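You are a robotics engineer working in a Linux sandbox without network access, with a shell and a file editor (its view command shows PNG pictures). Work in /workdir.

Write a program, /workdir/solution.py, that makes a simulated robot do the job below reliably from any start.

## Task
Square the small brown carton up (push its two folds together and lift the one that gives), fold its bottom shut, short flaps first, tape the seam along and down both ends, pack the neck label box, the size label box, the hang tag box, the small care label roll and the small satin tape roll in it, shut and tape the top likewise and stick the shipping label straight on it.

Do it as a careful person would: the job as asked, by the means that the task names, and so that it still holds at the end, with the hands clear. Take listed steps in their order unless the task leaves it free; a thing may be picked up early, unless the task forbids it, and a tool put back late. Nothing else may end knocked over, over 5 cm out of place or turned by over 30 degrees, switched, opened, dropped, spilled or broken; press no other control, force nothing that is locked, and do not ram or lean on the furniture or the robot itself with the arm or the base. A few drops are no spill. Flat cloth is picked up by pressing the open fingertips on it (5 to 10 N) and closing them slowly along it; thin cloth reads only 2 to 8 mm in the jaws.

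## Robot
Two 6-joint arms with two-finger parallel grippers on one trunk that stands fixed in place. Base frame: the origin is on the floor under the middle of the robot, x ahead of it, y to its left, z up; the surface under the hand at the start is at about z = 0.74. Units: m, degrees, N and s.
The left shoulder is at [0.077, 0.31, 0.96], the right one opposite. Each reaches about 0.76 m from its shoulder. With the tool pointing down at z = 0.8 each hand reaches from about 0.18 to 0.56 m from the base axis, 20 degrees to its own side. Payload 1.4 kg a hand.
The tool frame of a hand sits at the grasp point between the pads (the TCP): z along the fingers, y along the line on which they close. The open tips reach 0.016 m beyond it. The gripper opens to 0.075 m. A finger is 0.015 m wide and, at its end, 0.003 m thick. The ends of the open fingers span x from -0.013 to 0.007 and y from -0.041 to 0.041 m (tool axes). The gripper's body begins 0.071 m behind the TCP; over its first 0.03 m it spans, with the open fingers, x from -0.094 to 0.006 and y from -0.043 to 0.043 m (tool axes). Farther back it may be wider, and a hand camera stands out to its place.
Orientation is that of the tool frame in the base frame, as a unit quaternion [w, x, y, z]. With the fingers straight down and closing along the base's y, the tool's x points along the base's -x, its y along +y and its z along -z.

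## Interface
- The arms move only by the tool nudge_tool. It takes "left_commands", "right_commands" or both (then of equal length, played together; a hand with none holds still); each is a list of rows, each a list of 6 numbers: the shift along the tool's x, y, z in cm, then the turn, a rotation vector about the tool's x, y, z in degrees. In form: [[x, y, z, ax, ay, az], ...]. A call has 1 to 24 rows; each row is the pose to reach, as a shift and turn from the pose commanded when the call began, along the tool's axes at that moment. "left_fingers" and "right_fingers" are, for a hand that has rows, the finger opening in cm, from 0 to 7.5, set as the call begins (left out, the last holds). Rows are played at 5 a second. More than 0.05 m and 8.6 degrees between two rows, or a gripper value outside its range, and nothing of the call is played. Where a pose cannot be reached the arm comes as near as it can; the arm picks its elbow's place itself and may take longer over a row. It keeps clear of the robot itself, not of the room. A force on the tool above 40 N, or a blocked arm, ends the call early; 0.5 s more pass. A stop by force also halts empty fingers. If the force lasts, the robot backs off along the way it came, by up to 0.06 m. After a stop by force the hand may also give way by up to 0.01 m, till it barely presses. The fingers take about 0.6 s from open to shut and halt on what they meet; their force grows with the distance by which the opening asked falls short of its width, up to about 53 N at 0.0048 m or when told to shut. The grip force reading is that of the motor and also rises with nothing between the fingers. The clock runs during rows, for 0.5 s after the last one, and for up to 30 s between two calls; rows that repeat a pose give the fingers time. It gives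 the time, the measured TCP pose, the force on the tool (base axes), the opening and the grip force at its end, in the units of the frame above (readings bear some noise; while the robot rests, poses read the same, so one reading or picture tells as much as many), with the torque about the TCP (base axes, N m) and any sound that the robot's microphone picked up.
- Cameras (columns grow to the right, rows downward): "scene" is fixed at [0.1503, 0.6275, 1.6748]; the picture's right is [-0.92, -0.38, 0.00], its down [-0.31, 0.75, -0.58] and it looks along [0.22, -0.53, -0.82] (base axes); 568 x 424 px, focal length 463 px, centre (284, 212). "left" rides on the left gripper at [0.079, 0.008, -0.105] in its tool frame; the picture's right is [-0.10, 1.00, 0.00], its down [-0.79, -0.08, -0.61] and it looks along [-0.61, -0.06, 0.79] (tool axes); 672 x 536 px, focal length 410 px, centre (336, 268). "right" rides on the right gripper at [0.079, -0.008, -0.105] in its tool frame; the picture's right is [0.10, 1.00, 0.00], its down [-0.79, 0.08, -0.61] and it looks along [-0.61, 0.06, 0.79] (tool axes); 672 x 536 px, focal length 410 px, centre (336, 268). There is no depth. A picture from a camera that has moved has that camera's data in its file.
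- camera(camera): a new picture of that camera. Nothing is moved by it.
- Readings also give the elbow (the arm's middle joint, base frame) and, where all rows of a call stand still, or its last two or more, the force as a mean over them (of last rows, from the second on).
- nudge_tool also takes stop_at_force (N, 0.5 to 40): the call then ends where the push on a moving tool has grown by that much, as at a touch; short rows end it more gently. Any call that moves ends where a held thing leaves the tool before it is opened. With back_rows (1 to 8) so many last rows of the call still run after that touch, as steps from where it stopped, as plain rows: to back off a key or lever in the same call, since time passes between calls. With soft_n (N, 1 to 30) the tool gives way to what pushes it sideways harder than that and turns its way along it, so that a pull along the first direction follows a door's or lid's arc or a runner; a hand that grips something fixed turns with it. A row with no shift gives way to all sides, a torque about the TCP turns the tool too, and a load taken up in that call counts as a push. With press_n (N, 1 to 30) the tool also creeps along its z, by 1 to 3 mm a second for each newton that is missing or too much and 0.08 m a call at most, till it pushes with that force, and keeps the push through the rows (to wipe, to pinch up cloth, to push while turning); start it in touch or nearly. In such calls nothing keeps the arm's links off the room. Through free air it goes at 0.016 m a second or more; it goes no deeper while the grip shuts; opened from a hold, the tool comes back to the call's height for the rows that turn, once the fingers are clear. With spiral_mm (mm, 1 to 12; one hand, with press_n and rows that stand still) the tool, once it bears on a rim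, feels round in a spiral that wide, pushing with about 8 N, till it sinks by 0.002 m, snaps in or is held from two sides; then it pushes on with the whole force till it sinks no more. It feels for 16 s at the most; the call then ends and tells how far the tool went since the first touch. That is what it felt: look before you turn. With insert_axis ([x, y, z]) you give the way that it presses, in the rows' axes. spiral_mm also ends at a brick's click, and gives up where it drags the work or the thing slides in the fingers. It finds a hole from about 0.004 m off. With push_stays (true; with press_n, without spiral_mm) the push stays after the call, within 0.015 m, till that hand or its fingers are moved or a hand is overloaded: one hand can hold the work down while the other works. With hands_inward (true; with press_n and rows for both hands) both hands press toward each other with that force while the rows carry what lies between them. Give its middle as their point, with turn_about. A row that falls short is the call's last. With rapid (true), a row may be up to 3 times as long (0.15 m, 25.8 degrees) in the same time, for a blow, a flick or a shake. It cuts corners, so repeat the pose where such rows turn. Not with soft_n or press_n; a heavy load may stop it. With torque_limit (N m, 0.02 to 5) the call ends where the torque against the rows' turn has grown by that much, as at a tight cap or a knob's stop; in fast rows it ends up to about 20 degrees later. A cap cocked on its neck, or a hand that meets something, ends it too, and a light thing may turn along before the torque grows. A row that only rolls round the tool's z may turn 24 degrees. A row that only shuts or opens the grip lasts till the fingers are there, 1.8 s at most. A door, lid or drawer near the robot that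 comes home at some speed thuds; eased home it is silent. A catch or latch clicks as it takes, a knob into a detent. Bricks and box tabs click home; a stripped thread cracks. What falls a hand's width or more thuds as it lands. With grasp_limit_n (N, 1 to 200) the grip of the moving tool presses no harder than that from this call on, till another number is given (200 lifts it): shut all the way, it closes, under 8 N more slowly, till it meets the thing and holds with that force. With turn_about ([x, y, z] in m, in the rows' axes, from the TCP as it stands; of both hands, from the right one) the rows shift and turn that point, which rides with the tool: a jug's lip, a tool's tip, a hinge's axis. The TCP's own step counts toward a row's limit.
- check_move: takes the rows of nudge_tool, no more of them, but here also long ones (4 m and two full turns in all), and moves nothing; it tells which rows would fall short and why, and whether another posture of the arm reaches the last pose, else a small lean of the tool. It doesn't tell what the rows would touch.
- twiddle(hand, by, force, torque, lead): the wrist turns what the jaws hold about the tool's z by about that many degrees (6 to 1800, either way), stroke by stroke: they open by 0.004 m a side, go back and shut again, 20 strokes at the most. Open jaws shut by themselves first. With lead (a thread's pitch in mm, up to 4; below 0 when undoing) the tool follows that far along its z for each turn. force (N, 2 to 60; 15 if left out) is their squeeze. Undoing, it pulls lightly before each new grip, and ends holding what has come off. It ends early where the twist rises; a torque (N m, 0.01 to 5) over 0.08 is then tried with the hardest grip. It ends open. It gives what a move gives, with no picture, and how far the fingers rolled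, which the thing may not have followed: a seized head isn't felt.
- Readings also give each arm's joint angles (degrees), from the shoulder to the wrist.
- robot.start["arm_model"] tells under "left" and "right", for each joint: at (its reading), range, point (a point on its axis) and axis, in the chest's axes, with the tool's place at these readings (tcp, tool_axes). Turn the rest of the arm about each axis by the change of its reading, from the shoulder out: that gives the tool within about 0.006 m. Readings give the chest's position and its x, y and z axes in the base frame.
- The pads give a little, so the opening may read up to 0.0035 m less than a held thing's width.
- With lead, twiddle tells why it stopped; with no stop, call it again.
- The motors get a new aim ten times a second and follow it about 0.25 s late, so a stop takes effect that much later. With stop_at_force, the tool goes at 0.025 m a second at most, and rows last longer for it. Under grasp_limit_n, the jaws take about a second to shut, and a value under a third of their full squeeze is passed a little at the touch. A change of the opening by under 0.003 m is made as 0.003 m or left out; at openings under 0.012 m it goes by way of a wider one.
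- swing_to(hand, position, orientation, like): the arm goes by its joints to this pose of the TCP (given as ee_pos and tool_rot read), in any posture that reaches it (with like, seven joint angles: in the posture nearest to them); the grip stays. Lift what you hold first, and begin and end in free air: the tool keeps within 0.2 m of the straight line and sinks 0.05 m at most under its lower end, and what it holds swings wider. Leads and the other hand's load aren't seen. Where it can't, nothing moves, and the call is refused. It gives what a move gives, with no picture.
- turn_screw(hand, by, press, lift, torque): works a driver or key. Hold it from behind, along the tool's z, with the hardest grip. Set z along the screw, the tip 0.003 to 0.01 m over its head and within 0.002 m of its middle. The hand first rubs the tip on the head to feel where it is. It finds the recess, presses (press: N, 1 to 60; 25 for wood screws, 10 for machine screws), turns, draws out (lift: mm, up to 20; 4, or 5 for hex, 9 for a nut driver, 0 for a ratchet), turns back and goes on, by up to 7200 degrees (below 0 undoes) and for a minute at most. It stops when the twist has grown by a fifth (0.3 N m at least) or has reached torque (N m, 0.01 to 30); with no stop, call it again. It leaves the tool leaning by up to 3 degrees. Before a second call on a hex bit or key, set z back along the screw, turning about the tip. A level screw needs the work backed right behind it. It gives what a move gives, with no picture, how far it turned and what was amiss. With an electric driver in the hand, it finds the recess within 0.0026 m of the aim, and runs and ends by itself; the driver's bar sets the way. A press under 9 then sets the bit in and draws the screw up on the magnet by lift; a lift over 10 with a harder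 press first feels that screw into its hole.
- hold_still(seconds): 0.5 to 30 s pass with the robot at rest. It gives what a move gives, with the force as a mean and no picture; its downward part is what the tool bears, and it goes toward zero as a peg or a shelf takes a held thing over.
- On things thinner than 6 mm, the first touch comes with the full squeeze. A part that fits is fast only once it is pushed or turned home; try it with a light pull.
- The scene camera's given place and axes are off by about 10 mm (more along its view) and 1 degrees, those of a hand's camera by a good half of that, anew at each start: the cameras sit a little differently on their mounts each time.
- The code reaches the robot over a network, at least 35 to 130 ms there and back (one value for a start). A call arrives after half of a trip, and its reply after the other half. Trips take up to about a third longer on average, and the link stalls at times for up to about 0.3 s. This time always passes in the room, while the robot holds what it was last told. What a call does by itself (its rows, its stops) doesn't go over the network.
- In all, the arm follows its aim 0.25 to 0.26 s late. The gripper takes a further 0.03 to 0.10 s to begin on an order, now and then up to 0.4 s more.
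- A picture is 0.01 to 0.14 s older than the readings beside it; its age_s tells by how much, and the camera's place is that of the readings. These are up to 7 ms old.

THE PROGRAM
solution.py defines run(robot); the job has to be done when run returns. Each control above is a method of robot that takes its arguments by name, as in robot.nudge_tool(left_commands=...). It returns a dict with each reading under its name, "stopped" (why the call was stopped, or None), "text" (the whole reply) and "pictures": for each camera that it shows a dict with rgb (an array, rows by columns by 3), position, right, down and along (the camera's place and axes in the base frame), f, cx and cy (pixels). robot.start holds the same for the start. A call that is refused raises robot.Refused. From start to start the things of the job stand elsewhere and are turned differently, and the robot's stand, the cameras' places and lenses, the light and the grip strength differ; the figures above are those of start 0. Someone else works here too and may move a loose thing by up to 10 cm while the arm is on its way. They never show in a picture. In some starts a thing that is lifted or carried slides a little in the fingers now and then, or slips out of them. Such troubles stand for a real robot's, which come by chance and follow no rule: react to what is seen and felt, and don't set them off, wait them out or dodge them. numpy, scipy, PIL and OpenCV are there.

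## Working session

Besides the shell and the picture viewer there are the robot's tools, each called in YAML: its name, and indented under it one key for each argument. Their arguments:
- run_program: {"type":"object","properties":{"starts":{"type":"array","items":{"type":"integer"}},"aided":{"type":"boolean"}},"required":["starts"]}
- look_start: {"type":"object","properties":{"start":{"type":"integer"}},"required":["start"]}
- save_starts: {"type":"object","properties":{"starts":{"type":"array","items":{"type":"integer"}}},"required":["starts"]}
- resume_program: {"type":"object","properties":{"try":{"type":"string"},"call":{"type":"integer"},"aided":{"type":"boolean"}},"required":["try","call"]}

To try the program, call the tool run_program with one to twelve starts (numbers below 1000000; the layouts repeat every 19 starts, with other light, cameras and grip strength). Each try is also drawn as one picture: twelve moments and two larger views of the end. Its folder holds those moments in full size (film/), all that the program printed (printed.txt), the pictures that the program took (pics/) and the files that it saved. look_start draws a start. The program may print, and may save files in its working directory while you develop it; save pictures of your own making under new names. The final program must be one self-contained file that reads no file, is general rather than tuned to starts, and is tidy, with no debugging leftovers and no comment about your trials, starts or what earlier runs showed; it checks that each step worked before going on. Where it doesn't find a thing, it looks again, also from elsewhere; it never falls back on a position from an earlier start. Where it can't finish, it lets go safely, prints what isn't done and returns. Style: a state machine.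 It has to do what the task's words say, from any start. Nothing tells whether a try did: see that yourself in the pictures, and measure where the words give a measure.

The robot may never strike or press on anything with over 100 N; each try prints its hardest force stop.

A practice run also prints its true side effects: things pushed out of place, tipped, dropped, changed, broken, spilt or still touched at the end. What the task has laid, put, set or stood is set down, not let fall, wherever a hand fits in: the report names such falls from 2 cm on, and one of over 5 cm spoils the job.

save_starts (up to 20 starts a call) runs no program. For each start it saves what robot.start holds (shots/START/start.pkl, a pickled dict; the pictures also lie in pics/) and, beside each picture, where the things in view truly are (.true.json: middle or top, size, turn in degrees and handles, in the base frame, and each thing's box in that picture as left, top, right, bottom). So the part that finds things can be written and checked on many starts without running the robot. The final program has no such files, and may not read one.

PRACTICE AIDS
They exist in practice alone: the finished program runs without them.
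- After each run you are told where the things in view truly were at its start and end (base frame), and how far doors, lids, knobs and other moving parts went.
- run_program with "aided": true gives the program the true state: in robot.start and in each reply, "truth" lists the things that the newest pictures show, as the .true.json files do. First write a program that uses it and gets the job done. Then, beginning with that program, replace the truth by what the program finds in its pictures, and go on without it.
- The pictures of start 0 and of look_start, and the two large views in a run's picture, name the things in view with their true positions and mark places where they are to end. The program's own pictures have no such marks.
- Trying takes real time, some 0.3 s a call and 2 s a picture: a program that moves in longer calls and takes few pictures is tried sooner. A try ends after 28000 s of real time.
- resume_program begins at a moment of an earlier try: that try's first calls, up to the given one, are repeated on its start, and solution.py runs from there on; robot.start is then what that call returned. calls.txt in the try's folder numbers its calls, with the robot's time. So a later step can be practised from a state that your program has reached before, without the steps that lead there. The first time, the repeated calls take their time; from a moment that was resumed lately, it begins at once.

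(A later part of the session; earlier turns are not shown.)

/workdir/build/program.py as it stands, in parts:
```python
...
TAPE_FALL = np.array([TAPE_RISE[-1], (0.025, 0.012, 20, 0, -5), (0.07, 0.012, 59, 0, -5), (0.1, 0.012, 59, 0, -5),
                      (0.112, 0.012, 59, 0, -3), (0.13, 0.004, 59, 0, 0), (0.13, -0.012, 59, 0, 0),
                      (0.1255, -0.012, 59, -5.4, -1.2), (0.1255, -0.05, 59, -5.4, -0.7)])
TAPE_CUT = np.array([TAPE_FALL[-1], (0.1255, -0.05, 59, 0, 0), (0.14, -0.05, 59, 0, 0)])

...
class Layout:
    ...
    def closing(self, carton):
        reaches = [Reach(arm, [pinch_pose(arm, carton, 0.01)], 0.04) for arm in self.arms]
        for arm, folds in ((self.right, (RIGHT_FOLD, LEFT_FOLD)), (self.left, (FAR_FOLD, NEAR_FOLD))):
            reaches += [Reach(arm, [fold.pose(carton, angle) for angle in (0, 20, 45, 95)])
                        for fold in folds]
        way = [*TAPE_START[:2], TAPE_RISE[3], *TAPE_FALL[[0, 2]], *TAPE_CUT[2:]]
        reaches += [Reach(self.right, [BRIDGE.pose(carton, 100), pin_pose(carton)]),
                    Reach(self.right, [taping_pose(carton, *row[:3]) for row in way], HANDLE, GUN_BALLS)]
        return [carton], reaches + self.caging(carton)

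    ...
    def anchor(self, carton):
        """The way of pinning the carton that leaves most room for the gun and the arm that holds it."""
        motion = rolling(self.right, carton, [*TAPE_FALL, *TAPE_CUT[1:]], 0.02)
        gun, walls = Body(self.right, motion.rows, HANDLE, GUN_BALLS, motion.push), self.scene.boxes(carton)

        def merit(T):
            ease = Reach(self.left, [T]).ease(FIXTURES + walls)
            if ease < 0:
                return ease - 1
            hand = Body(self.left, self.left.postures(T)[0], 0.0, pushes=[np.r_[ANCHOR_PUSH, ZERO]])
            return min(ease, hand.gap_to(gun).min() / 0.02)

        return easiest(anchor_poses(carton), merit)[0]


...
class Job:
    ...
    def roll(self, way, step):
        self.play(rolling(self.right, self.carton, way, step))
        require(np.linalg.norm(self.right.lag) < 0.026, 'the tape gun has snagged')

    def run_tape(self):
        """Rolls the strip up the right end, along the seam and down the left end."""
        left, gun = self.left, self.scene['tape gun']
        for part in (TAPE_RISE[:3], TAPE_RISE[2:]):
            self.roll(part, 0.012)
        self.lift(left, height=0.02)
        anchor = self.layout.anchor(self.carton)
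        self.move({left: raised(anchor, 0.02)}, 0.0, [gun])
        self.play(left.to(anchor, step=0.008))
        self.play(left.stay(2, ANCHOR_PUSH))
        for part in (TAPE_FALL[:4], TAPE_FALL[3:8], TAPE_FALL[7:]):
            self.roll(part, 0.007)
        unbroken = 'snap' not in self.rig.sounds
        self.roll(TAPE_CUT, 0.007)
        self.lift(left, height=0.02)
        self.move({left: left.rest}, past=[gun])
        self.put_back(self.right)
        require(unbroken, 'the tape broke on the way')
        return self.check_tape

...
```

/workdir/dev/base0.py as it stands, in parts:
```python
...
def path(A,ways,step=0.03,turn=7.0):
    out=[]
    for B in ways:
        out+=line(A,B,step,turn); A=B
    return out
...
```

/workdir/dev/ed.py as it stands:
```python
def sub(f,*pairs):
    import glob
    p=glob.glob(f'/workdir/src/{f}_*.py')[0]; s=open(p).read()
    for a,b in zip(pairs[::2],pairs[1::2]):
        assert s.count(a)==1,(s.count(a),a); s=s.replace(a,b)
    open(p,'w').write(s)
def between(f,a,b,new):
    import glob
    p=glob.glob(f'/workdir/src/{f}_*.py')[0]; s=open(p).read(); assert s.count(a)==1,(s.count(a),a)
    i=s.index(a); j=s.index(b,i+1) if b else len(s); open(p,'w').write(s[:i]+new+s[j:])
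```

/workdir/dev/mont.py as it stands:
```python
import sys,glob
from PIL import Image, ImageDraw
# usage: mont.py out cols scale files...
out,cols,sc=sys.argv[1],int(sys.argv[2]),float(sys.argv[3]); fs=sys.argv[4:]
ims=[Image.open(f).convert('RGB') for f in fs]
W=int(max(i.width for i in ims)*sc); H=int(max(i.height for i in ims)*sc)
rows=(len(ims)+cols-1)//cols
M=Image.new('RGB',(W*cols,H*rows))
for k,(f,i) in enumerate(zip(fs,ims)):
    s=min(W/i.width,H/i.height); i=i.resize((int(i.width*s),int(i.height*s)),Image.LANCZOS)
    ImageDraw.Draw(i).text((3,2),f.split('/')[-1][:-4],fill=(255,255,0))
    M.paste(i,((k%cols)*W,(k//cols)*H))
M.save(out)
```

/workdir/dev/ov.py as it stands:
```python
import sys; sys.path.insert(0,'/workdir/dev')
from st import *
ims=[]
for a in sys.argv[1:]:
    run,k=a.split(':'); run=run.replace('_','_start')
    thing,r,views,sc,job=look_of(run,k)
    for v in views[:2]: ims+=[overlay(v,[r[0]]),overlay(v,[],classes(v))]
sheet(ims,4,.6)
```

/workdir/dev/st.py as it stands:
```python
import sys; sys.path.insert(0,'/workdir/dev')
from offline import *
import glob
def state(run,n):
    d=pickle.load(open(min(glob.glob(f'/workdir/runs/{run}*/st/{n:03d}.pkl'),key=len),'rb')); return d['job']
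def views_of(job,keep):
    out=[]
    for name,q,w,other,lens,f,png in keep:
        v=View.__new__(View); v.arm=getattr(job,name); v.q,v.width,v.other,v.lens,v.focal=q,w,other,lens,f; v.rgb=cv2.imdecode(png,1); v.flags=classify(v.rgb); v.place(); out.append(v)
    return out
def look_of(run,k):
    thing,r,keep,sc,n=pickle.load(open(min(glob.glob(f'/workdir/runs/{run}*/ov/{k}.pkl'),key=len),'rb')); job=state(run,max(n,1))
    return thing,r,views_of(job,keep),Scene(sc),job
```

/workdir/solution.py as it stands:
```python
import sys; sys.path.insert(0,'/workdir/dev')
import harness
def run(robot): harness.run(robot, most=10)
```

```bash
cd /workdir && cat src/d_rig.py src/c_planning.py
```

```text
# --------------------------------------------------------------------------------------------- the robot

class Rig:
    """Both arms and their cameras behind one interface."""

    def __init__(self, robot):
        self.robot = robot
        self.arms = self.left, self.right = Arm('left'), Arm('right')
        self.sounds, self.table = [], None
        self.read(robot.start)
        for arm in self.arms:
            picture = robot.start['pictures'][arm.name]
            arm.command, arm.aim = arm.nominal(arm.q), arm.q
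            arm.lens, arm.focal = inverse(arm.command) @ camera_pose(picture), picture['f']

    def other(self, arm):
        return self.right if arm is self.left else self.left

    def read(self, reply):
        for arm in self.arms:
            arm.q = np.delete(np.array(reply[arm.name + '_joint angles'], float), 2)
            arm.width = reply[arm.name + '_grip_width']
        for text in reply.get('text', '').split('\n'):
            if text.startswith('heard:'):
                self.sounds += text[6:].replace(',', ' ').split()

    def call(self, control, **arguments):
        try:
            reply = getattr(self.robot, control)(**arguments)
        except self.robot.Refused as refusal:
            raise Setback(f'the robot refused a move ({refusal})') from None
        if control != 'camera':
            self.read(reply)
        return reply

    def synchronise(self, arm, rise=0.0):
        """Rows count from the commanded pose, which cannot be read; an absolute move makes it known."""
        arm.push = np.zeros(6)
        target = raised(arm.nominal(arm.q), rise)
        x, y, z, w = Rotation.from_matrix(target[:3, :3]).as_quat()
        try:
            self.call('swing_to', hand=arm.name, position=target[:3, 3].tolist(),
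                      orientation=[float(v) for v in (w, x, y, z)])
        except Setback:
            target = arm.nominal(arm.q)
        arm.command, arm.aim, arm.heading = target, arm.q, np.zeros(6)

    def wait(self, seconds):
        self.call('hold_still', seconds=seconds)

    def play(self, *motions, **options):
        """Plays the motions together; the shorter ones hold their last row."""
        count = max(len(motion.rows) for motion in motions)
        tracks = [self.track(motion, count) for motion in motions]
        rows = []
        for k in range(count):
            pairs = [(track[k], track[k + 1]) for track in tracks]
            size = max(np.max(np.divide(apart(a[0], b[0]), (0.049, 8.5))) for a, b in pairs)
            rows += [[(blend(a[0], b[0], t), *b[1:]) for a, b in pairs] for t in steps(0, 1, 1 / max(size, 1))]
        grips = {m.arm.name + '_fingers': 100.0 * m.grip for m in motions if m.grip is not None}
        for first in range(0, len(rows), 24):
            part, commands = rows[first:first + 24], {}
            for i, motion in enumerate(motions):
                moves = [inverse(motion.arm.command) @ row[i][0] for row in part]
                commands[motion.arm.name + '_commands'] = [
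                    np.r_[100 * T[:3, 3], rotvec(T[:3, :3])].tolist() for T in moves]
            reply = self.call('nudge_tool', **commands, **(grips if first == 0 else {}), **options)
            for motion, state in zip(motions, part[-1]):
                motion.arm.command, motion.arm.aim, motion.arm.heading, motion.arm.push = state
            if reply['stopped'] or 'out of reach' in reply['text']:
                for arm in self.arms:
                    self.synchronise(arm)
                    arm.wariness += 0.003 * (f'{arm.name} hand out of reach' in reply['text']
                                             and "robot's body" in reply['text'])
                raise Setback(f"a move was stopped ({reply['stopped'] or 'out of reach'})")

    @staticmethod
    def track(motion, count):
        """Command, aim, heading and push of an arm before the motion and after each of its rows."""
        arm = motion.arm
        if isinstance(motion.push, list):
            pushes = [np.r_[push, ZERO][:6] for push in padded(motion.push, count)]
        else:
            last = arm.push if motion.push is None else np.r_[motion.push, ZERO][:6]
            pushes = np.linspace(arm.push, last, count + 1)[1:]
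        track = [(arm.command, arm.aim, arm.heading, arm.push)]
        for q, push in zip(padded(motion.rows, count), pushes):
            heading = np.clip(track[-1][2] + (q - track[-1][1]) / 0.08, -1, 1)
            track.append((arm.nominal(arm.lead(q, heading, push)), q, heading, push))
        return track

    def travel(self, goals, boxes, grip=None, rest=0):
        """Takes one or both arms through free air to tool poses or postures."""
        goals = {arm: goal if np.ndim(goal) == 1 else arm.joints(goal)[0] for arm, goal in goals.items()}
        widths = {arm: max(arm.width, grip or 0) if arm in goals else arm.width for arm in self.arms}
        cares = ((0.025, self.table), (0.015, self.table), (0.006, None))
        for care, order in itertools.product(cares, itertools.permutations(goals)):
            rows = self.ways(order, goals, widths, FIXTURES + boxes, care)
            if rows:
                self.play(*(Motion(arm, padded(Q, len(Q) + rest), [ZERO], grip) for arm, Q in rows.items()))
                return
        raise Setback('no free way was found')

    def ways(self, order, goals, widths, boxes, care):
        """Plans the arms one after the other, then starts the second as early as is safe."""
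        bodies, rows = {arm: at_rest(arm) for arm in self.arms}, {}
        for arm in order:
            other = self.other(arm)
            bodies[arm] = Body(arm, goals[arm], widths[arm])
            if other in goals and not rows and bodies[arm].gap_to(bodies[other]) < 0.02:
                return None
            way = Planner(arm, goals[arm], widths[arm], boxes, bodies[other], *care).way()
            if way is None:
                return None
            rows[arm] = paced(arm, way)
        if len(order) == 1:
            return rows
        first, second = order
        for delay in range(0, len(rows[first]) + 3, 2):
            late = [second.aim] * delay + rows[second]
            count = max(len(rows[first]), len(late))
            both = {first: padded(rows[first], count), second: padded(late, count)}
            gaps = Body(first, both[first], widths[first]).gap_to(Body(second, both[second], widths[second]))
            if gaps.min() >= min(0.04, gaps[0] - 0.003, gaps[-1] - 0.003):
                break
        return both

    def photograph(self, arm):
        """A picture is older than its readings, so it counts only once the arm has come to rest."""
        for _ in range(4):
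            picture = self.call('camera', camera=arm.name)['pictures'][arm.name]
            view = View(picture, arm, self.other(arm))
            if np.all(np.less(apart(view.lens, arm.lens), (0.002, 0.35))):
                break
            self.wait(0.5)
        return view

# ---------------------------------------------------------------------------------------- moving in free air

FIXTURES = [block((-0.2, -0.9, 0.64), (1.1, 0.9, TABLE)), *TRUNK]
JOINT_REACH = rad(vec(0.45, 0.45, 0.35, 0.25, 0.22, 0.1))


class Body:
    """An arm in some postures: where it truly is, and where the robot's controller reckons it to be.

    The controller knows nothing of the calibration, and goes by the commands, which lead by the pushes.
    """

    def __init__(self, arm, Q, width=None, held=None, pushes=None):
        Q = np.atleast_2d(Q)
        self.arm, self.width, self.true = arm, width, arm.balls(Q, width, held)
        self.commands = Q if pushes is None else np.array([arm.lead(q, 0, push) for q, push in zip(Q, pushes)])
        self.reckoned = arm.cover(self.commands, width)

    def gap_to(self, other):
        return np.minimum(ball_gaps(*self.true, *other.true), ball_gaps(*self.reckoned, *other.reckoned))

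    def gaps(self, boxes, other):
        return np.c_[box_gaps(*self.true, boxes), self.arm.own_gap(self.commands, self.width), self.gap_to(other)]


def at_rest(arm):
    return Body(arm, arm.aim, pushes=[arm.push])


@dataclass
class Reach:
    """Some poses that an arm must take in a step, and the gap that it should then keep to things."""
    arm: Arm
    poses: list
    width: float = 0.0
    held: object = None
    gap: float = 0.015

    def clearance(self, boxes):
        Q = self.arm.postures(self.poses)[0]
        return min(box_gaps(*self.arm.balls(Q, self.width, self.held), TRUNK + boxes).min() / self.gap,
                   self.arm.own_gap(Q, self.width).min() / 0.012)

    def ease(self, boxes):
        """1 if the arm has room to spare in its joints and to the boxes, below 0 if it cannot take the poses."""
        room = self.arm.room(self.poses) / 6
        return room if room < 0 else min(1.0, room, self.clearance(boxes))

    def points(self):
        centres, radii = self.arm.balls(self.arm.postures(self.poses)[0], self.width, self.held)
        return (centres[:, :, None] + radii[:, None, None] * SPHERE).reshape(-1, 3)


def easiest(options, merit, cost=lambda option: 0.0):
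    """The option whose merit, which is 1 at most, exceeds its cost by most; and that merit."""
    best, record = None, -np.inf
    for option in sorted(options, key=cost):
        if 1 - cost(option) <= record:
            break
        value = merit(option) - cost(option)
        if value > record:
            best, record = option, value
    return best, record + cost(best)


def finely(way, step=0.012):
    out = [way[0]]
    for a, b in zip(way, way[1:]):
        out += steps(a, b, np.abs(b - a).max() * step / (np.linalg.norm((b - a) * JOINT_REACH) + 1e-9) + 1e-9)
    return np.array(out)


class Planner:
    """Finds a way in joint space that keeps off the boxes and the other arm, by two random trees.

    If a table is given, what the hand holds is kept over it.
    """

    def __init__(self, arm, end, width, boxes, other, margin, table):
        self.arm, self.start, self.end, self.width, self.boxes, self.other = arm, arm.aim, end, width, boxes, other
        self.table = table if arm.held is not None else None
        self.margins = margin * np.r_[1, [0.6] * len(TRUNK), [1] * len(boxes[len(FIXTURES):]), 0.6, 1, 1]
        self.end_gaps, self.end_centres = self.gaps(np.array([self.start, end]))
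        self.random = np.random.default_rng(1)

    def gaps(self, Q):
        body = Body(self.arm, Q, self.width)
        inside = np.ones(len(Q))
        if self.table:
            held = body.true[0][:, len(hand_balls(0.0)):][:, :len(self.arm.held)]
            inside = self.table.margin(held.mean(1)) / 2
        return np.c_[body.gaps(self.boxes, self.other), inside], body.true[0]

    def free(self, a, b):
        """The full margin is asked for only as the way gets clear of its two ends."""
        gaps, centres = self.gaps(finely([a, b]))
        away = np.linalg.norm(centres[:, None] - self.end_centres, axis=3).max(2)
        allowed = (self.end_gaps - 0.003 + 8 * self.margins * away[:, :, None]).min(1)
        return np.all(gaps >= np.minimum(self.margins, allowed))

    def grow(self, tree, q, limit):
        nodes, parents = tree
        i = int(np.argmin(np.linalg.norm((np.array(nodes) - q) * JOINT_REACH, axis=1)))
        for _ in range(limit):
            length = np.linalg.norm((q - nodes[i]) * JOINT_REACH)
            new = q if length < 0.06 else nodes[i] + (q - nodes[i]) * 0.06 / length
            if not self.free(nodes[i], new):
                return False
            nodes.append(new)
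            parents.append(i)
            i = len(nodes) - 1
            if new is q:
                break
        return True

    def way(self):
        if self.free(self.start, self.end):
            return [self.start, self.end]
        spread = vec(35, 45, 45, 50, 45, 60)
        low = np.maximum(JOINT_LOW + vec(3, 3, 26, 3, 3, 3), np.minimum(self.start, self.end) - spread)
        high = np.minimum(JOINT_HIGH - 3, np.maximum(self.start, self.end) + spread)
        trees = [([self.start], [-1]), ([self.end], [-1])]
        for k in range(1200):
            one, other = trees[k % 2], trees[1 - k % 2]
            if self.grow(one, self.random.uniform(low, high), 2) and self.grow(other, one[0][-1], 99):
                return self.shortened(self.branch(trees[0])[::-1] + self.branch(trees[1])[1:])
        return None

    @staticmethod
    def branch(tree):
        i, out = len(tree[0]) - 1, []
        while i >= 0:
            out.append(tree[0][i])
            i = tree[1][i]
        return out

    def shortened(self, way):
        for _ in range(40):
            i, j = sorted(self.random.uniform(0, len(way) - 1, 2))
            if int(i) < int(j):
                a, b = (way[int(t)] + (way[int(t) + 1] - way[int(t)]) * (t % 1) for t in (i, j))
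                if self.free(a, b):
                    way = way[:int(i) + 1] + [a, b] + way[int(j) + 1:]
        return way


def paced(arm, way):
    """Joint rows along a way, as far apart as a row allows and slower at the end."""
    Q = finely(way, 0.004)
    R, p = arm.chain(Q)[:2]
    turns = deg(np.arccos(np.clip((np.einsum('nij,nij->n', R[1:], R[:-1]) - 1) / 2, -1, 1)))
    strides = np.max([np.linalg.norm(np.diff(p, axis=0), axis=1) / 0.042, turns / 7.6,
                      np.abs(np.diff(Q, axis=0)).max(1) / 9], 0)
    t = np.r_[0, np.cumsum(strides + 1e-9)]
    count = math.ceil(t[-1] + 0.6)
    times = np.minimum(np.arange(1, count + 1) / (count - 0.6), 1) * t[-1]
    return list(np.column_stack([np.interp(times, t, Q[:, j]) for j in range(6)]))


def padded(rows, count):
    return list(rows) + [rows[-1]] * (count - len(rows))
```

```bash
cd /workdir && grep -c snap runs/092_start*/log.txt; for k in 1 19 25 26 31 33 34 35 36 37; do echo "== $k"; grep -n "heard" runs/092_start$k/log.txt | grep -v "heard: rip$" | grep -v "heard: rip, rip$" | grep -v "rip, rip, rip$"| cut -d: -f2- | tr -s ' ' | tr '\n' ';'; echo; done; python dev/tails.py 092
```

```text
runs/092_start1/log.txt:2
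runs/092_start19/log.txt:5
runs/092_start25/log.txt:2
runs/092_start26/log.txt:2
runs/092_start31/log.txt:2
runs/092_start33/log.txt:2
runs/092_start34/log.txt:2
runs/092_start35/log.txt:2
runs/092_start36/log.txt:2
runs/092_start37/log.txt:2
== 1
259 500 TEXT heard: snap;566 1113 TEXT heard: snap;
== 19
271 501 TEXT heard: snap;527 966 TEXT heard: rip, snap, rip;531 979 TEXT heard: snap;578 1061 TEXT heard: rip, snap, rip;582 1074 TEXT heard: snap;
== 25
246 466 TEXT heard: snap;478 897 TEXT heard: snap;
== 26
221 432 TEXT heard: snap;436 851 TEXT heard: snap;
== 31
213 414 TEXT heard: snap;407 812 TEXT heard: snap;
== 33
199 393 TEXT heard: snap;405 806 TEXT heard: snap;
== 34
232 422 TEXT heard: snap;464 903 TEXT heard: snap;
== 35
234 435 TEXT heard: snap;436 858 TEXT heard: snap;
== 36
226 443 TEXT heard: snap;438 878 TEXT heard: snap;
== 37
232 454 TEXT heard: snap;425 851 TEXT heard: snap;
```

View /workdir/tmp/m.png

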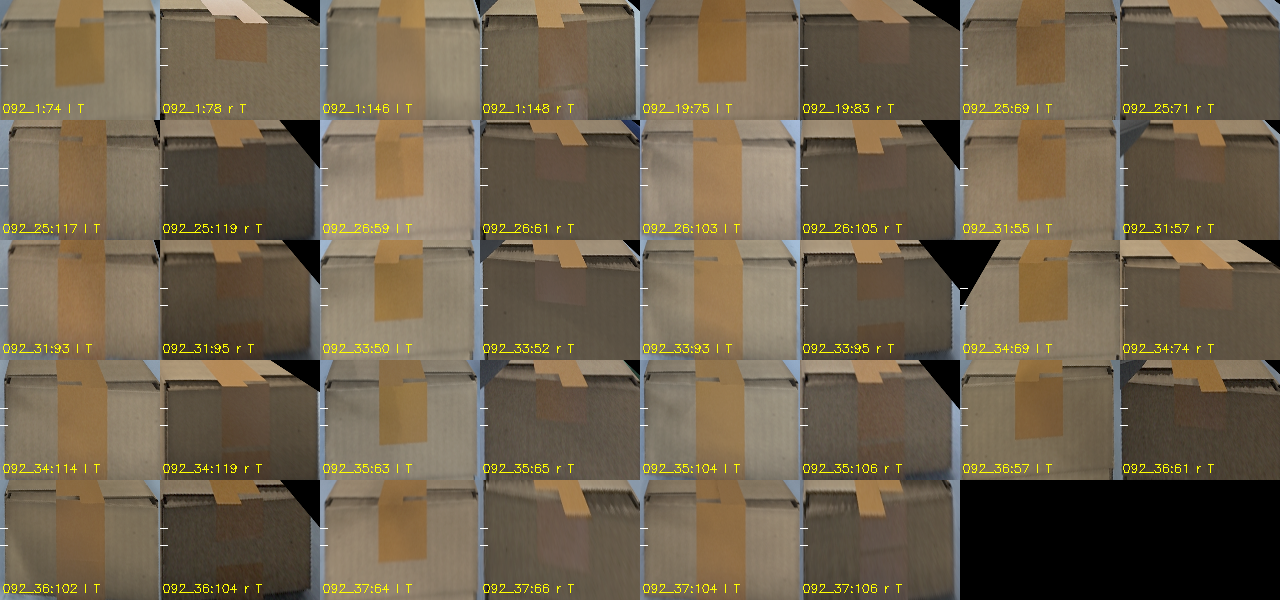

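```bash
cd /workdir && cat dev/pics.py | head -20; ls runs/092_start19/pics | grep -v json | tail -45 | tr '\n' ' '; python dev/ov.py 092_19:67 092_19:75
```

```text
"""python dev/pics.py RUN:N ... [-c cols] : the program's N-th pictures side by side -> tmp/m.png"""
import sys,glob,cv2,numpy as np
a=sys.argv[1:]; cols=3
if '-c' in a: i=a.index('-c'); cols=int(a[i+1]); del a[i:i+2]
ims=[]
for x in a:
    r,n=x.split(':'); r=r.replace('_','_start') if 'start' not in r else r
    fs=sorted(f for f in glob.glob(f'/workdir/runs/{r}/pics/*.png') if not f.split('/')[-1].startswith('000'))
    im=cv2.resize(cv2.imread(fs[int(n)-1]),(448,357),interpolation=cv2.INTER_AREA); cv2.putText(im,x+' '+fs[int(n)-1].split('/')[-1],(4,14),0,.45,(0,255,255)); ims.append(im)
while len(ims)%cols: ims.append(ims[0]*0)
cv2.imwrite('/workdir/tmp/m.png',np.vstack([np.hstack(ims[i:i+cols]) for i in range(0,len(ims),cols)]))
478_left.png 488_left.png 490_left.png 500_left.png 501_right.png 512_left.png 513_right.png 515_right.png 525_left.png 546_left.png 555_right.png 557_right.png 559_right.png 563_right.png 567_right.png 569_right.png 595_left.png 596_right.png 598_right.png 600_right.png 602_right.png 610_right.png 612_right.png 616_right.png 620_right.png 622_right.png 646_left.png 647_right.png 653_right.png 658_left.png 659_right.png 661_right.png 663_right.png 665_right.png 672_right.png 677_left.png 678_right.png 680_right.png 685_right.png 690_left.png 691_right.png 693_right.png 695_right.png 697_right.png 703_right.png 
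```

```bash
cd /workdir && python dev/mont.py tmp/m.png 2 0.9 runs/092_start19/pics/595_left.png runs/092_start19/pics/596_right.png runs/092_start19/pics/646_left.png runs/092_start19/pics/647_right.png
```

```text
(no output)
```

View /workdir/tmp/m.png

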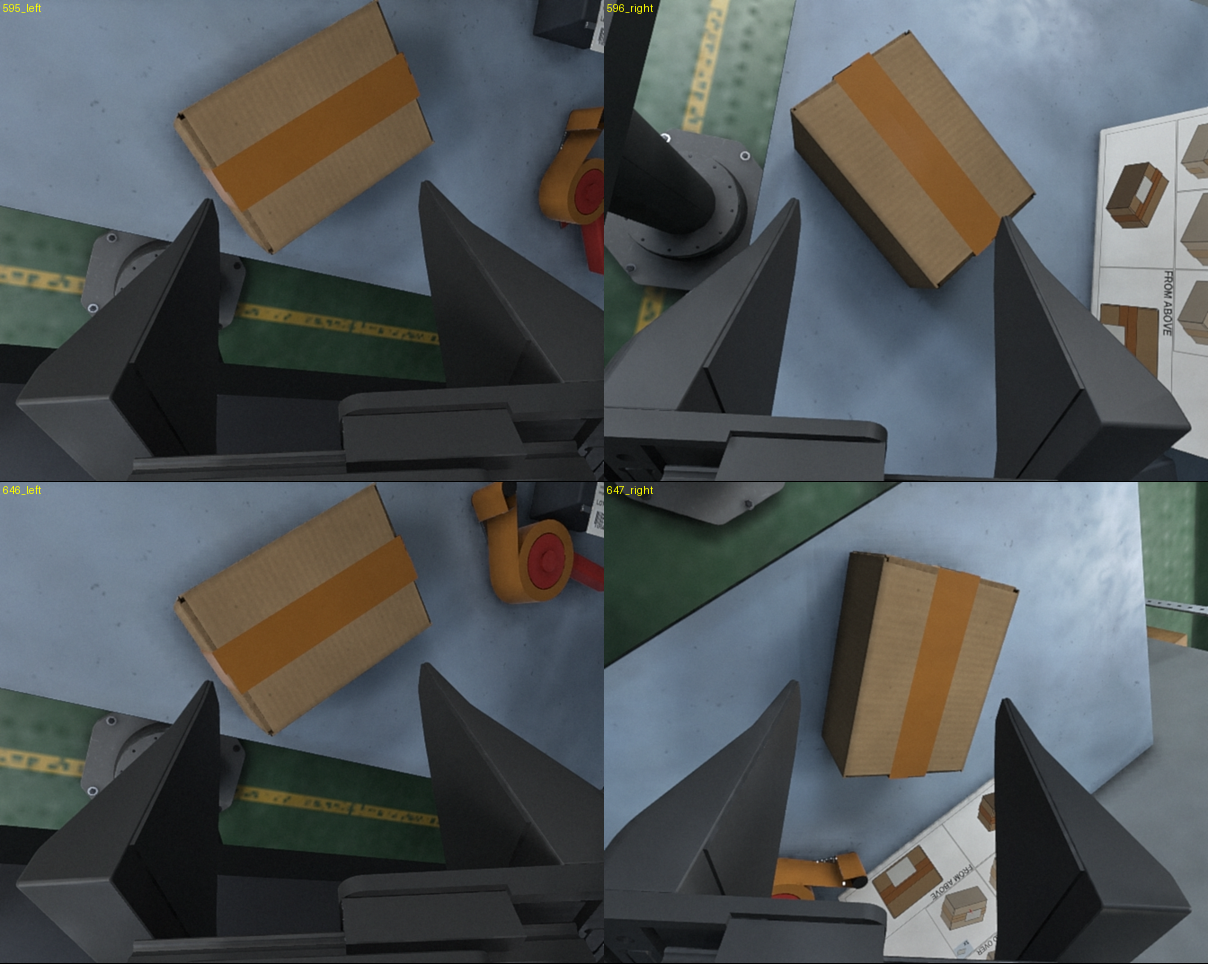

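```bash
cd /workdir && for f in $(grep -l "held thing left\|slipped out" runs/0[6-9]*/log.txt); do echo "== $f"; grep -A14 -m3 "TEXT stopped.*held thing left\|PRINT.*slipped out" $f | grep "PRINT\|find\|fit" | sed 's/  */ /g; s/the commanded pose is now the measured one//' | cut -c1-150 | head -6; done; echo; grep -c "gun has slid" runs/0[6-9]*/log.txt | grep -v ":0"; for r in 072 077 080 090 092; do echo $r $(cat runs/${r}_*/log.txt | grep -c "gun_shift") $(cat runs/${r}_*/log.txt | grep -c "pick/take_up"); done
```

```text
== runs/077_start1/log.txt
377 723 PRINT pack: a move was stopped (stopped in row 7 (left hand): the held thing left the tool; )
383 732 fit q0.94 carton (384,12) -8.0 upright w93 n0 f0 r0 l0 | err (1,-1,-0) 0 tilt 90 b0 r1 l-1 f0 W87 [ov54]
386 743 fit q0.00 hang tag box (657,8) 3.4 | err (-83,255) z18 -5 tilt 0 [ov55]
386 743 find q0.00 hang tag box (657,8) 3.4 | err (-83,255) z18 -5 tilt 0 [ov56]
388 747 fit q0.00 hang tag box (657,8) 3.4 | err (-83,255) z18 -5 tilt 0 [ov57]
== runs/077_start4/log.txt
366 594 PRINT tape: a move was stopped (stopped in row 9 (right hand): the held thing left the tool; )
379 606 fit q0.81 carton (429,-3) 52.9 inverted w88 n81 f99 r90 l90 | err (-8,-1,-1) 0 tilt 90 l90 f90 b90 W87 r90 [ov38]
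381 609 fit q0.00 tape gun (316,-469) 43.5 | err (121,-7) z769 32 tilt 0 [ov39]
381 609 find q0.83 tape gun (446,-478) 75.0 | err (-9,2) z769 -0 tilt 0 [ov40]
== runs/080_start7/log.txt
 81 135 PRINT clear_space: a move was stopped (stopped in row 2 (left hand): the held thing left the tool; )
 87 144 fit q0.98 carton (327,-1) 3.8 lying w2 n0 f0 r0 l0 | err (-0,1,0) -0 tilt 0 l0 W2 f0 b0 [ov15]
== runs/090_start1/log.txt
 82 129 PRINT clear_space: a move was stopped (stopped in row 6 (left hand): the held thing left the tool; )
 87 137 fit q0.85 hang tag box (437,-308) 2.2 | err (-5,-2) z758 -0 tilt 0 [ov12]
307 586 PRINT pack: a move was stopped (stopped in row 5 (left hand): the held thing left the tool; )
320 601 fit q0.95 carton (391,13) -8.0 upright w92 n0 f0 r0 l0 | err (-2,-4,-0) 0 tilt 90 b0 r1 l-1 f0 W87 [ov36]
324 608 fit q0.92 neck label box (619,33) -39.4 | err (-3,-8) z757 -1 tilt 0 [ov37]
402 750 PRINT pack: a move was stopped (stopped in row 5 (left hand): the held thing left the tool; )
== runs/090_start7/log.txt
527 1006 PRINT start_tape: a move was stopped (stopped in row 1 (right hand): the held thing left the tool; )
534 1017 fit q0.76 carton (313,-2) 7.6 upright w92 n82 f90 r90 l90 | err (0,-2,1) 0 tilt 90 l89 W88 f52 b52 r89 [ov69]
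== runs/090_start8/log.txt
354 710 PRINT pack: a move was stopped (stopped in row 1 (left hand): the held thing left the tool; )
360 718 fit q0.88 carton (448,5) -3.6 upright w92 n0 f0 r0 l0 | err (1,0,-0) 0 tilt 90 b0 r1 l-1 f0 W88 [ov56]
362 723 fit q0.93 hang tag box (504,209) 18.7 | err (2,-4) z758 -0 tilt 0 [ov57]
407 807 PRINT pack: a move was stopped (stopped in row 1 (left hand): the held thing left the tool; )
414 816 fit q0.92 carton (448,5) -3.2 upright w92 n0 f0 r0 l0 | err (2,-0,-0) -0 tilt 90 r1 b0 f-0 l-1 W88 [ov64]
416 821 fit q0.83 satin tape roll (559,384) -81.9 | err (3,-3) z756 -9 tilt 0 [ov65]
== runs/092_start1/log.txt
348 649 PRINT pack: a move was stopped (stopped in row 4 (left hand): the held thing left the tool; )
361 663 fit q0.92 carton (386,14) -8.3 upright w92 n0 f0 r0 l0 | err (-1,-6,-0) 0 tilt 90 b0 r1 l-1 f1 W87 [ov42]
364 670 fit q0.91 size label box (584,161) -12.2 | err (-1,-6) z755 0 tilt 0 [ov43]
== runs/092_start19/log.txt
344 604 PRINT pack: a move was stopped (stopped in row 5 (left hand): the held thing left the tool; )
351 614 fit q0.93 carton (380,8) -2.1 upright w91 n0 f0 r0 l0 | err (2,1,-0) 0 tilt 90 r1 b0 f1 l-1 [ov43]
355 621 fit q0.88 neck label box (674,229) -35.8 | err (-2,1) z757 -0 tilt 0 [ov44]
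585 1079 PRINT run_tape: a move was stopped (stopped in row 12 (right hand): the held thing left the tool; )
591 1088 fit q0.95 carton (439,-22) 48.4 upright w91 n82 f80 r90 l90 | err (1,1,-0) -0 tilt 90 l90 b90 f90 W89 r90 [ov75]
591 1088 fit q0.25 carton (442,-21) 49.0 upright w90 n-2 f2 r0 l0 | err (-2,0,-0) -1 tilt 90 l90 b90 f90 W89 r90 [ov76]

runs/090_start6/log.txt:1
runs/090_start7/log.txt:1
072 0 0
077 0 0
080 0 0
090 33 75
092 21 97
```

```bash
cd /workdir && python - <<'E'
import sys; sys.path.insert(0,'dev')
from ed import *
sub('i',"(0.1255, -0.012, 59, -5.4, -1.2), (0.1255, -0.05, 59, -5.4, -0.7)])\nTAPE_CUT = np.array([TAPE_FALL[-1], (0.1255, -0.05, 59, 0, 0), (0.14, -0.05, 59, 0, 0)])",
"(0.1255, -0.012, 59, -5.4, -1.2), (0.1255, -0.033, 59, -5.4, -0.9)])\nTAPE_CUT = np.array([TAPE_FALL[-1], (0.1255, -0.046, 59, -5.4, -0.7), (0.1255, -0.046, 59, 0, 0),\n                     (0.14, -0.046, 59, 0, 0)])")
sub('j',"*TAPE_CUT[2:]]","TAPE_CUT[-1]]")
sub('j',"[*TAPE_FALL, *TAPE_CUT[1:]]","[*TAPE_FALL, *TAPE_CUT[1:]]")
sub('k',"""        self.roll(TAPE_CUT, 0.007)
""","""        for part in (TAPE_CUT[:2], TAPE_CUT[1:]):
            self.roll(part, 0.007)
""")
E
python dev/build.py && cat dev/build.py && python dev/dry3.py 3 -q | tail -3; python dev/build.py final; head -30 solution.py; grep -n "open(\|import " solution.py
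```

```text
2808 lines; longest 120
"""python dev/build.py [final] : concatenates src/*.py to build/program.py (and to solution.py with 'final')."""
import glob,sys
text=''.join(open(f).read().rstrip('\n').lstrip('\n')+'\n\n\n' for f in sorted(glob.glob('/workdir/src/*.py'))).rstrip('\n')+'\n'
open('/workdir/build/program.py','w').write(text)
if 'final' in sys.argv: open('/workdir/solution.py','w').write(text)
compile(text,'program.py','exec'); print(text.count('\n'),'lines; longest',max(map(len,text.split('\n'))))
3 blank [ 0.42  0.01 -3.  ] bottom [ 0.41  0.   43.  ] spit [0.39 0.01 0.  ] top [ 0.43 -0.02 43.  ] gun [ 0.431 -0.48   0.108] -> [ 0.375 -0.525 40.462]
3 time 800 calls 349 pics 76 done 6
2808 lines; longest 120
"""Erects, tapes, packs and labels a small carton with two light arms.

The program is a state machine (class Job). Every state looks at the work with a hand camera, acts, and
checks the outcome before it names the next state. Lengths are metres, angles degrees, forces newtons.
All places are in a world frame in which the table top is level at TABLE; both arms are calibrated
into that frame at the start, against the flat carton.
"""
import collections
import contextlib
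import enum
import functools
import itertools
import math
from dataclasses import dataclass, replace

import cv2
import numpy as np
from scipy.optimize import least_squares, minimize
from scipy.spatial import KDTree
from scipy.spatial.transform import Rotation

TABLE = 0.74
EX, EY, EZ = np.eye(3)
ZERO = np.zeros(3)
rad, deg = np.radians, np.degrees


class Setback(Exception):
    """A step could not be done or did not work."""

8:import collections
9:import contextlib
10:import enum
11:import functools
12:import itertools
13:import math
14:from dataclasses import dataclass, replace
16:import cv2
17:import numpy as np
18:from scipy.optimize import least_squares, minimize
19:from scipy.spatial import KDTree
20:from scipy.spatial.transform import Rotation
```

run_program:
  starts: [100,101,102,103,104,105,106,107,108,109,110,111]

```text
start 100: the program ran to its end; ended at 1192 s after 647 calls; force stops 0; side effects: none; picture: runs/093_start100/film.png
truly, at the start (base frame, m): neck label box middle [0.505, 0.1, 0.757], turned 74.0 degrees; small brown carton inside top [0.401, -0.142, 0.818], turned -74.0 degrees; size label box middle [0.597, 0.041, 0.755], turned -98.0 degrees; hang tag box middle [0.528, 0.247, 0.758], turned 2.0 degrees; small care label roll middle [0.397, 0.094, 0.756], turned -67.0 degrees; small satin tape roll middle [0.359, 0.185, 0.756], turned -109.0 degrees; shipping label middle [0.627, -0.404, 0.815], turned -117.0 degrees; small brown carton right bottom flap middle [0.412, -0.331, 0.744], turned to -0.0 degrees (shut 90.0, open 0.0); small brown carton back bottom flap middle [0.399, -0.298, 0.751], turned to 0.0 degrees (shut 90.0, open 0.0); red tape gun middle [0.489, -0.601, 0.769], turned -10.0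 degrees; small brown carton back wall middle [0.484, -0.274, 0.751], turned to 178.0 degrees (shut 90.0, open 0.0); small brown carton front bottom flap middle [0.358, -0.154, 0.742], turned to 0.0 degrees (shut 90.0, open 0.0); small brown carton left bottom flap middle [0.353, -0.119, 0.748], turned to 0.0 degrees (shut 90.0, open 0.0)
truly, at the end (base frame, m): small brown carton middle [0.475, 0.009, 0.792], turned -67.0 degrees; shipping label middle [0.435, -0.006, 0.845], turned 23.0 degrees; red tape gun middle [0.487, -0.598, 0.769], turned -9.0 degrees; small brown carton right top flap middle [0.433, -0.092, 0.839], turned to 90.0 degrees (shut 90.0, open 0.0); small brown carton right wall middle [0.45, -0.127, 0.792], turned to 87.4 degrees (shut 90.0, open 0.0); small brown carton left wall middle [0.362, 0.079, 0.792], turned to 87.4 degrees (shut 90.0, open 0.0); small brown carton back top flap middle [0.372, -0.042, 0.843], turned to 90.0 degrees (shut 90.0, open 0.0); small brown carton back wall middle [0.337, -0.057, 0.792], turned to 92.6 degrees (shut 90.0, open 0.0); small brown carton left top flap middle [0.378, 0.044, 0.839], turned to 89.9 degrees (shut 90.0, open 0.0); label feeder middle [0.656, -0.419, 0.777], turned -117.0 degrees
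truly, parts that move: small brown carton right bottom flap turns from 90 (shut) to 0 (open) degrees: -0 at the start, -0.5 to 117.5 on the way, 89.7 at the end; small brown carton back bottom flap turns from 90 (shut) to 0 (open) degrees: 0 at the start, -14.7 to 90.3 on the way, 90 at the end; small brown carton back wall turns from 90 (shut) to 0 (open) degrees: 178 at the start, 45 to 178 on the way, 92.6 at the end; small brown carton front bottom flap turns from 90 (shut) to 0 (open) degrees: 0 at the start, 0 to 90.3 on the way, 90 at the end; small brown carton left bottom flap turns from 90 (shut) to 0 (open) degrees: 0 at the start, -0.3 to 107.2 on the way, 89.7 at the end; small brown carton back top flap turns from 90 (shut) to 0 (open) degrees: 0 at the start, -0.7 to 90.3 on the way, 90 at the end; small brown carton left wall turns from 90 (shut) to 0 (open) degrees: 2 at the start, 2 to 135 on the way, 87.4 at the end; small brown carton left top flap turns from 90 (shut) to 0 (open) degrees: 0 at the start, -0.8 to 102 on the way, 89.9 at the end
pack: the hang tag box did not go in
pack: the care label roll did not go in
pack: the care label roll did not go in
pack: the care label roll did not go in
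The job is done.

start 101: the program ran to its end; ended at 1088 s after 596 calls; force stops 0; side effects: none; picture: runs/093_start101/film.png
truly, at the start (base frame, m): small brown carton middle [0.339, 0.009, 0.742], turned -123.0 degrees; neck label box middle [0.41, 0.203, 0.757], turned -78.0 degrees; small brown carton inside top [0.302, 0.033, 0.818], turned -123.0 degrees; size label box middle [0.212, 0.432, 0.755], turned -60.0 degrees; hang tag box middle [0.426, 0.453, 0.758], turned -14.0 degrees; small care label roll middle [0.389, 0.332, 0.756], turned -14.0 degrees; small satin tape roll middle [0.252, 0.277, 0.756], turned 135.0 degrees; shipping label middle [0.502, -0.223, 0.815], turned -92.0 degrees; small brown carton front bottom flap middle [0.265, 0.057, 0.742], turned to 0.0 degrees (shut 90.0, open 0.0); small brown carton back wall middle [0.258, -0.117, 0.751], turned to 178.0 degrees (shut 90.0, open 0.0); small brown carton back bottom flap middle [0.183, -0.069, 0.751], turned to 0.0 degrees (shut 90.0, open 0.0); small brown carton left bottom flap middle [0.287, 0.084, 0.748], turned to 0.0 degrees (shut 90.0, open 0.0); small brown carton left wall middle [0.359, 0.038, 0.748], turned to 2.0 degrees (shut 90.0, open 0.0); small brown carton front top flap middle [0.414, -0.04, 0.742], turned to 0.0 degrees (shut 90.0, open 0.0); small brown carton back top flap middle [0.332, -0.166, 0.751], turned to 0.0 degrees (shut 90.0, open 0.0); small brown carton left top flap middle [0.43, -0.008, 0.748], turned to 0.0 degrees (shut 90.0, open 0.0)
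truly, at the end (base frame, m): small brown carton middle [0.475, -0.005, 0.792], turned -80.0 degrees; shipping label middle [0.436, -0.015, 0.845], turned 9.0 degrees; red tape gun middle [0.324, -0.416, 0.769], turned -7.0 degrees; small brown carton right wall middle [0.418, -0.131, 0.792], turned to 87.5 degrees (shut 90.0, open 0.0); small brown carton right top flap middle [0.41, -0.094, 0.839], turned to 89.9 degrees (shut 90.0, open 0.0); label feeder middle [0.535, -0.224, 0.777], turned -92.0 degrees; small brown carton left wall middle [0.381, 0.09, 0.792], turned to 87.5 degrees (shut 90.0, open 0.0); small brown carton left top flap middle [0.389, 0.052, 0.839], turned to 89.9 degrees (shut 90.0, open 0.0); small brown carton back top flap middle [0.362, -0.03, 0.843], turned to 90.0 degrees (shut 90.0, open 0.0); small brown carton back wall middle [0.324, -0.037, 0.792], turned to 92.5 degrees (shut 90.0, open 0.0)
truly, parts that move: small brown carton front bottom flap turns from 90 (shut) to 0 (open) degrees: 0 at the start, 0 to 90.3 on the way, 90 at the end; small brown carton back wall turns from 90 (shut) to 0 (open) degrees: 178 at the start, 45 to 178 on the way, 92.5 at the end; small brown carton back bottom flap turns from 90 (shut) to 0 (open) degrees: 0 at the start, -13.6 to 90.3 on the way, 90 at the end; small brown carton left bottom flap turns from 90 (shut) to 0 (open) degrees: 0 at the start, 0 to 105.7 on the way, 89.7 at the end; small brown carton left wall turns from 90 (shut) to 0 (open) degrees: 2 at the start, 2 to 135 on the way, 87.5 at the end; small brown carton front top flap turns from 90 (shut) to 0 (open) degrees: 0 at the start, -1 to 90.3 on the way, 90.2 at the end; small brown carton back top flap turns from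 90 (shut) to 0 (open) degrees: 0 at the start, 0 to 90.3 on the way, 90 at the end; small brown carton left top flap turns from 90 (shut) to 0 (open) degrees: 0 at the start, -1.3 to 105.2 on the way, 89.9 at the end
square_up: the fold did not give
pack: the satin tape roll is not where it was
The job is done.

start 102: the program ran to its end; ended at 927 s after 475 calls; force stops 0; side effects: none; picture: runs/093_start102/film.png
truly, at the start (base frame, m): neck label box middle [0.322, 0.181, 0.757], turned -19.0 degrees; small brown carton inside top [0.29, -0.006, 0.818], turned -87.0 degrees; size label box middle [0.365, 0.431, 0.755], turned -167.0 degrees; hang tag box middle [0.584, 0.002, 0.758], turned -90.0 degrees; small care label roll middle [0.416, 0.265, 0.756], turned -94.0 degrees; small satin tape roll middle [0.654, 0.303, 0.756], turned -13.0 degrees; shipping label middle [0.668, -0.317, 0.815], turned -88.0 degrees; red tape gun middle [0.435, -0.449, 0.769], turned 11.0 degrees; small brown carton right bottom flap middle [0.26, -0.193, 0.744], turned to -0.0 degrees (shut 90.0, open 0.0); small brown carton right wall middle [0.345, -0.188, 0.744], turned to 2.0 degrees (shut 90.0, open 0.0); small brown carton back bottom flap middle [0.254, -0.158, 0.751], turned to 0.0 degrees (shut 90.0, open 0.0); small brown carton back wall middle [0.343, -0.153, 0.751], turned to 178.0 degrees (shut 90.0, open 0.0); small brown carton right top flap middle [0.429, -0.184, 0.744], turned to -0.0 degrees (shut 90.0, open 0.0); small brown carton back top flap middle [0.431, -0.148, 0.751], turned to 0.0 degrees (shut 90.0, open 0.0)
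truly, at the end (base frame, m): small brown carton middle [0.499, 0.031, 0.792], turned -43.0 degrees; shipping label middle [0.469, 0.0, 0.845], turned 48.0 degrees; red tape gun middle [0.431, -0.447, 0.769], turned 11.0 degrees; small brown carton back wall middle [0.399, -0.086, 0.792], turned to 92.3 degrees (shut 90.0, open 0.0); small brown carton back top flap middle [0.425, -0.058, 0.843], turned to 90.0 degrees (shut 90.0, open 0.0); small brown carton left wall middle [0.367, 0.048, 0.792], turned to 87.7 degrees (shut 90.0, open 0.0); small brown carton right top flap middle [0.503, -0.078, 0.839], turned to 89.9 degrees (shut 90.0, open 0.0); small brown carton left top flap middle [0.396, 0.024, 0.839], turned to 89.9 degrees (shut 90.0, open 0.0); small brown carton right wall middle [0.531, -0.103, 0.792], turned to 87.7 degrees (shut 90.0, open 0.0)
truly, parts that move: small brown carton right bottom flap turns from 90 (shut) to 0 (open) degrees: -0 at the start, -0 to 118.5 on the way, 89.7 at the end; small brown carton right wall turns from 90 (shut) to 0 (open) degrees: 2 at the start, 2 to 135 on the way, 87.7 at the end; small brown carton back bottom flap turns from 90 (shut) to 0 (open) degrees: 0 at the start, -14.4 to 90.3 on the way, 90 at the end; small brown carton back wall turns from 90 (shut) to 0 (open) degrees: 178 at the start, 45 to 178 on the way, 92.3 at the end; small brown carton right top flap turns from 90 (shut) to 0 (open) degrees: -0 at the start, -0.6 to 108.3 on the way, 89.9 at the end; small brown carton back top flap turns from 90 (shut) to 0 (open) degrees: 0 at the start, 0 to 90.3 on the way, 90 at the end; small brown carton front bottom flap turns from 90 (shut) to 0 (open) degrees: 0 at the start, 0 to 90.3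 on the way, 90 at the end; small brown carton left top flap turns from 90 (shut) to 0 (open) degrees: 0 at the start, -1.1 to 107.2 on the way, 89.9 at the end
The job is done.

start 103: the program ran to its end; ended at 1203 s after 624 calls; force stops 1, the hardest at 40 N; side effects: none; picture: runs/093_start103/film.png
truly, at the start (base frame, m): neck label box middle [0.448, 0.207, 0.757], turned -88.0 degrees; small brown carton inside top [0.427, -0.062, 0.818], turned -94.0 degrees; size label box middle [0.697, 0.233, 0.755], turned 112.0 degrees; hang tag box middle [0.726, -0.075, 0.758], turned 53.0 degrees; small care label roll middle [0.528, 0.103, 0.756], turned 179.0 degrees; small satin tape roll middle [0.64, 0.057, 0.756], turned 59.0 degrees; shipping label middle [0.787, -0.368, 0.815], turned -92.0 degrees; small brown carton right bottom flap middle [0.373, -0.243, 0.744], turned to -0.0 degrees (shut 90.0, open 0.0); small brown carton back bottom flap middle [0.372, -0.208, 0.751], turned to 0.0 degrees (shut 90.0, open 0.0); small brown carton back wall middle [0.46, -0.215, 0.751], turned to 178.0 degrees (shut 90.0, open 0.0); red tape gun middle [0.575, -0.509, 0.769], turned 8.0 degrees; small brown carton right top flap middle [0.542, -0.257, 0.744], turned to -0.0 degrees (shut 90.0, open 0.0)
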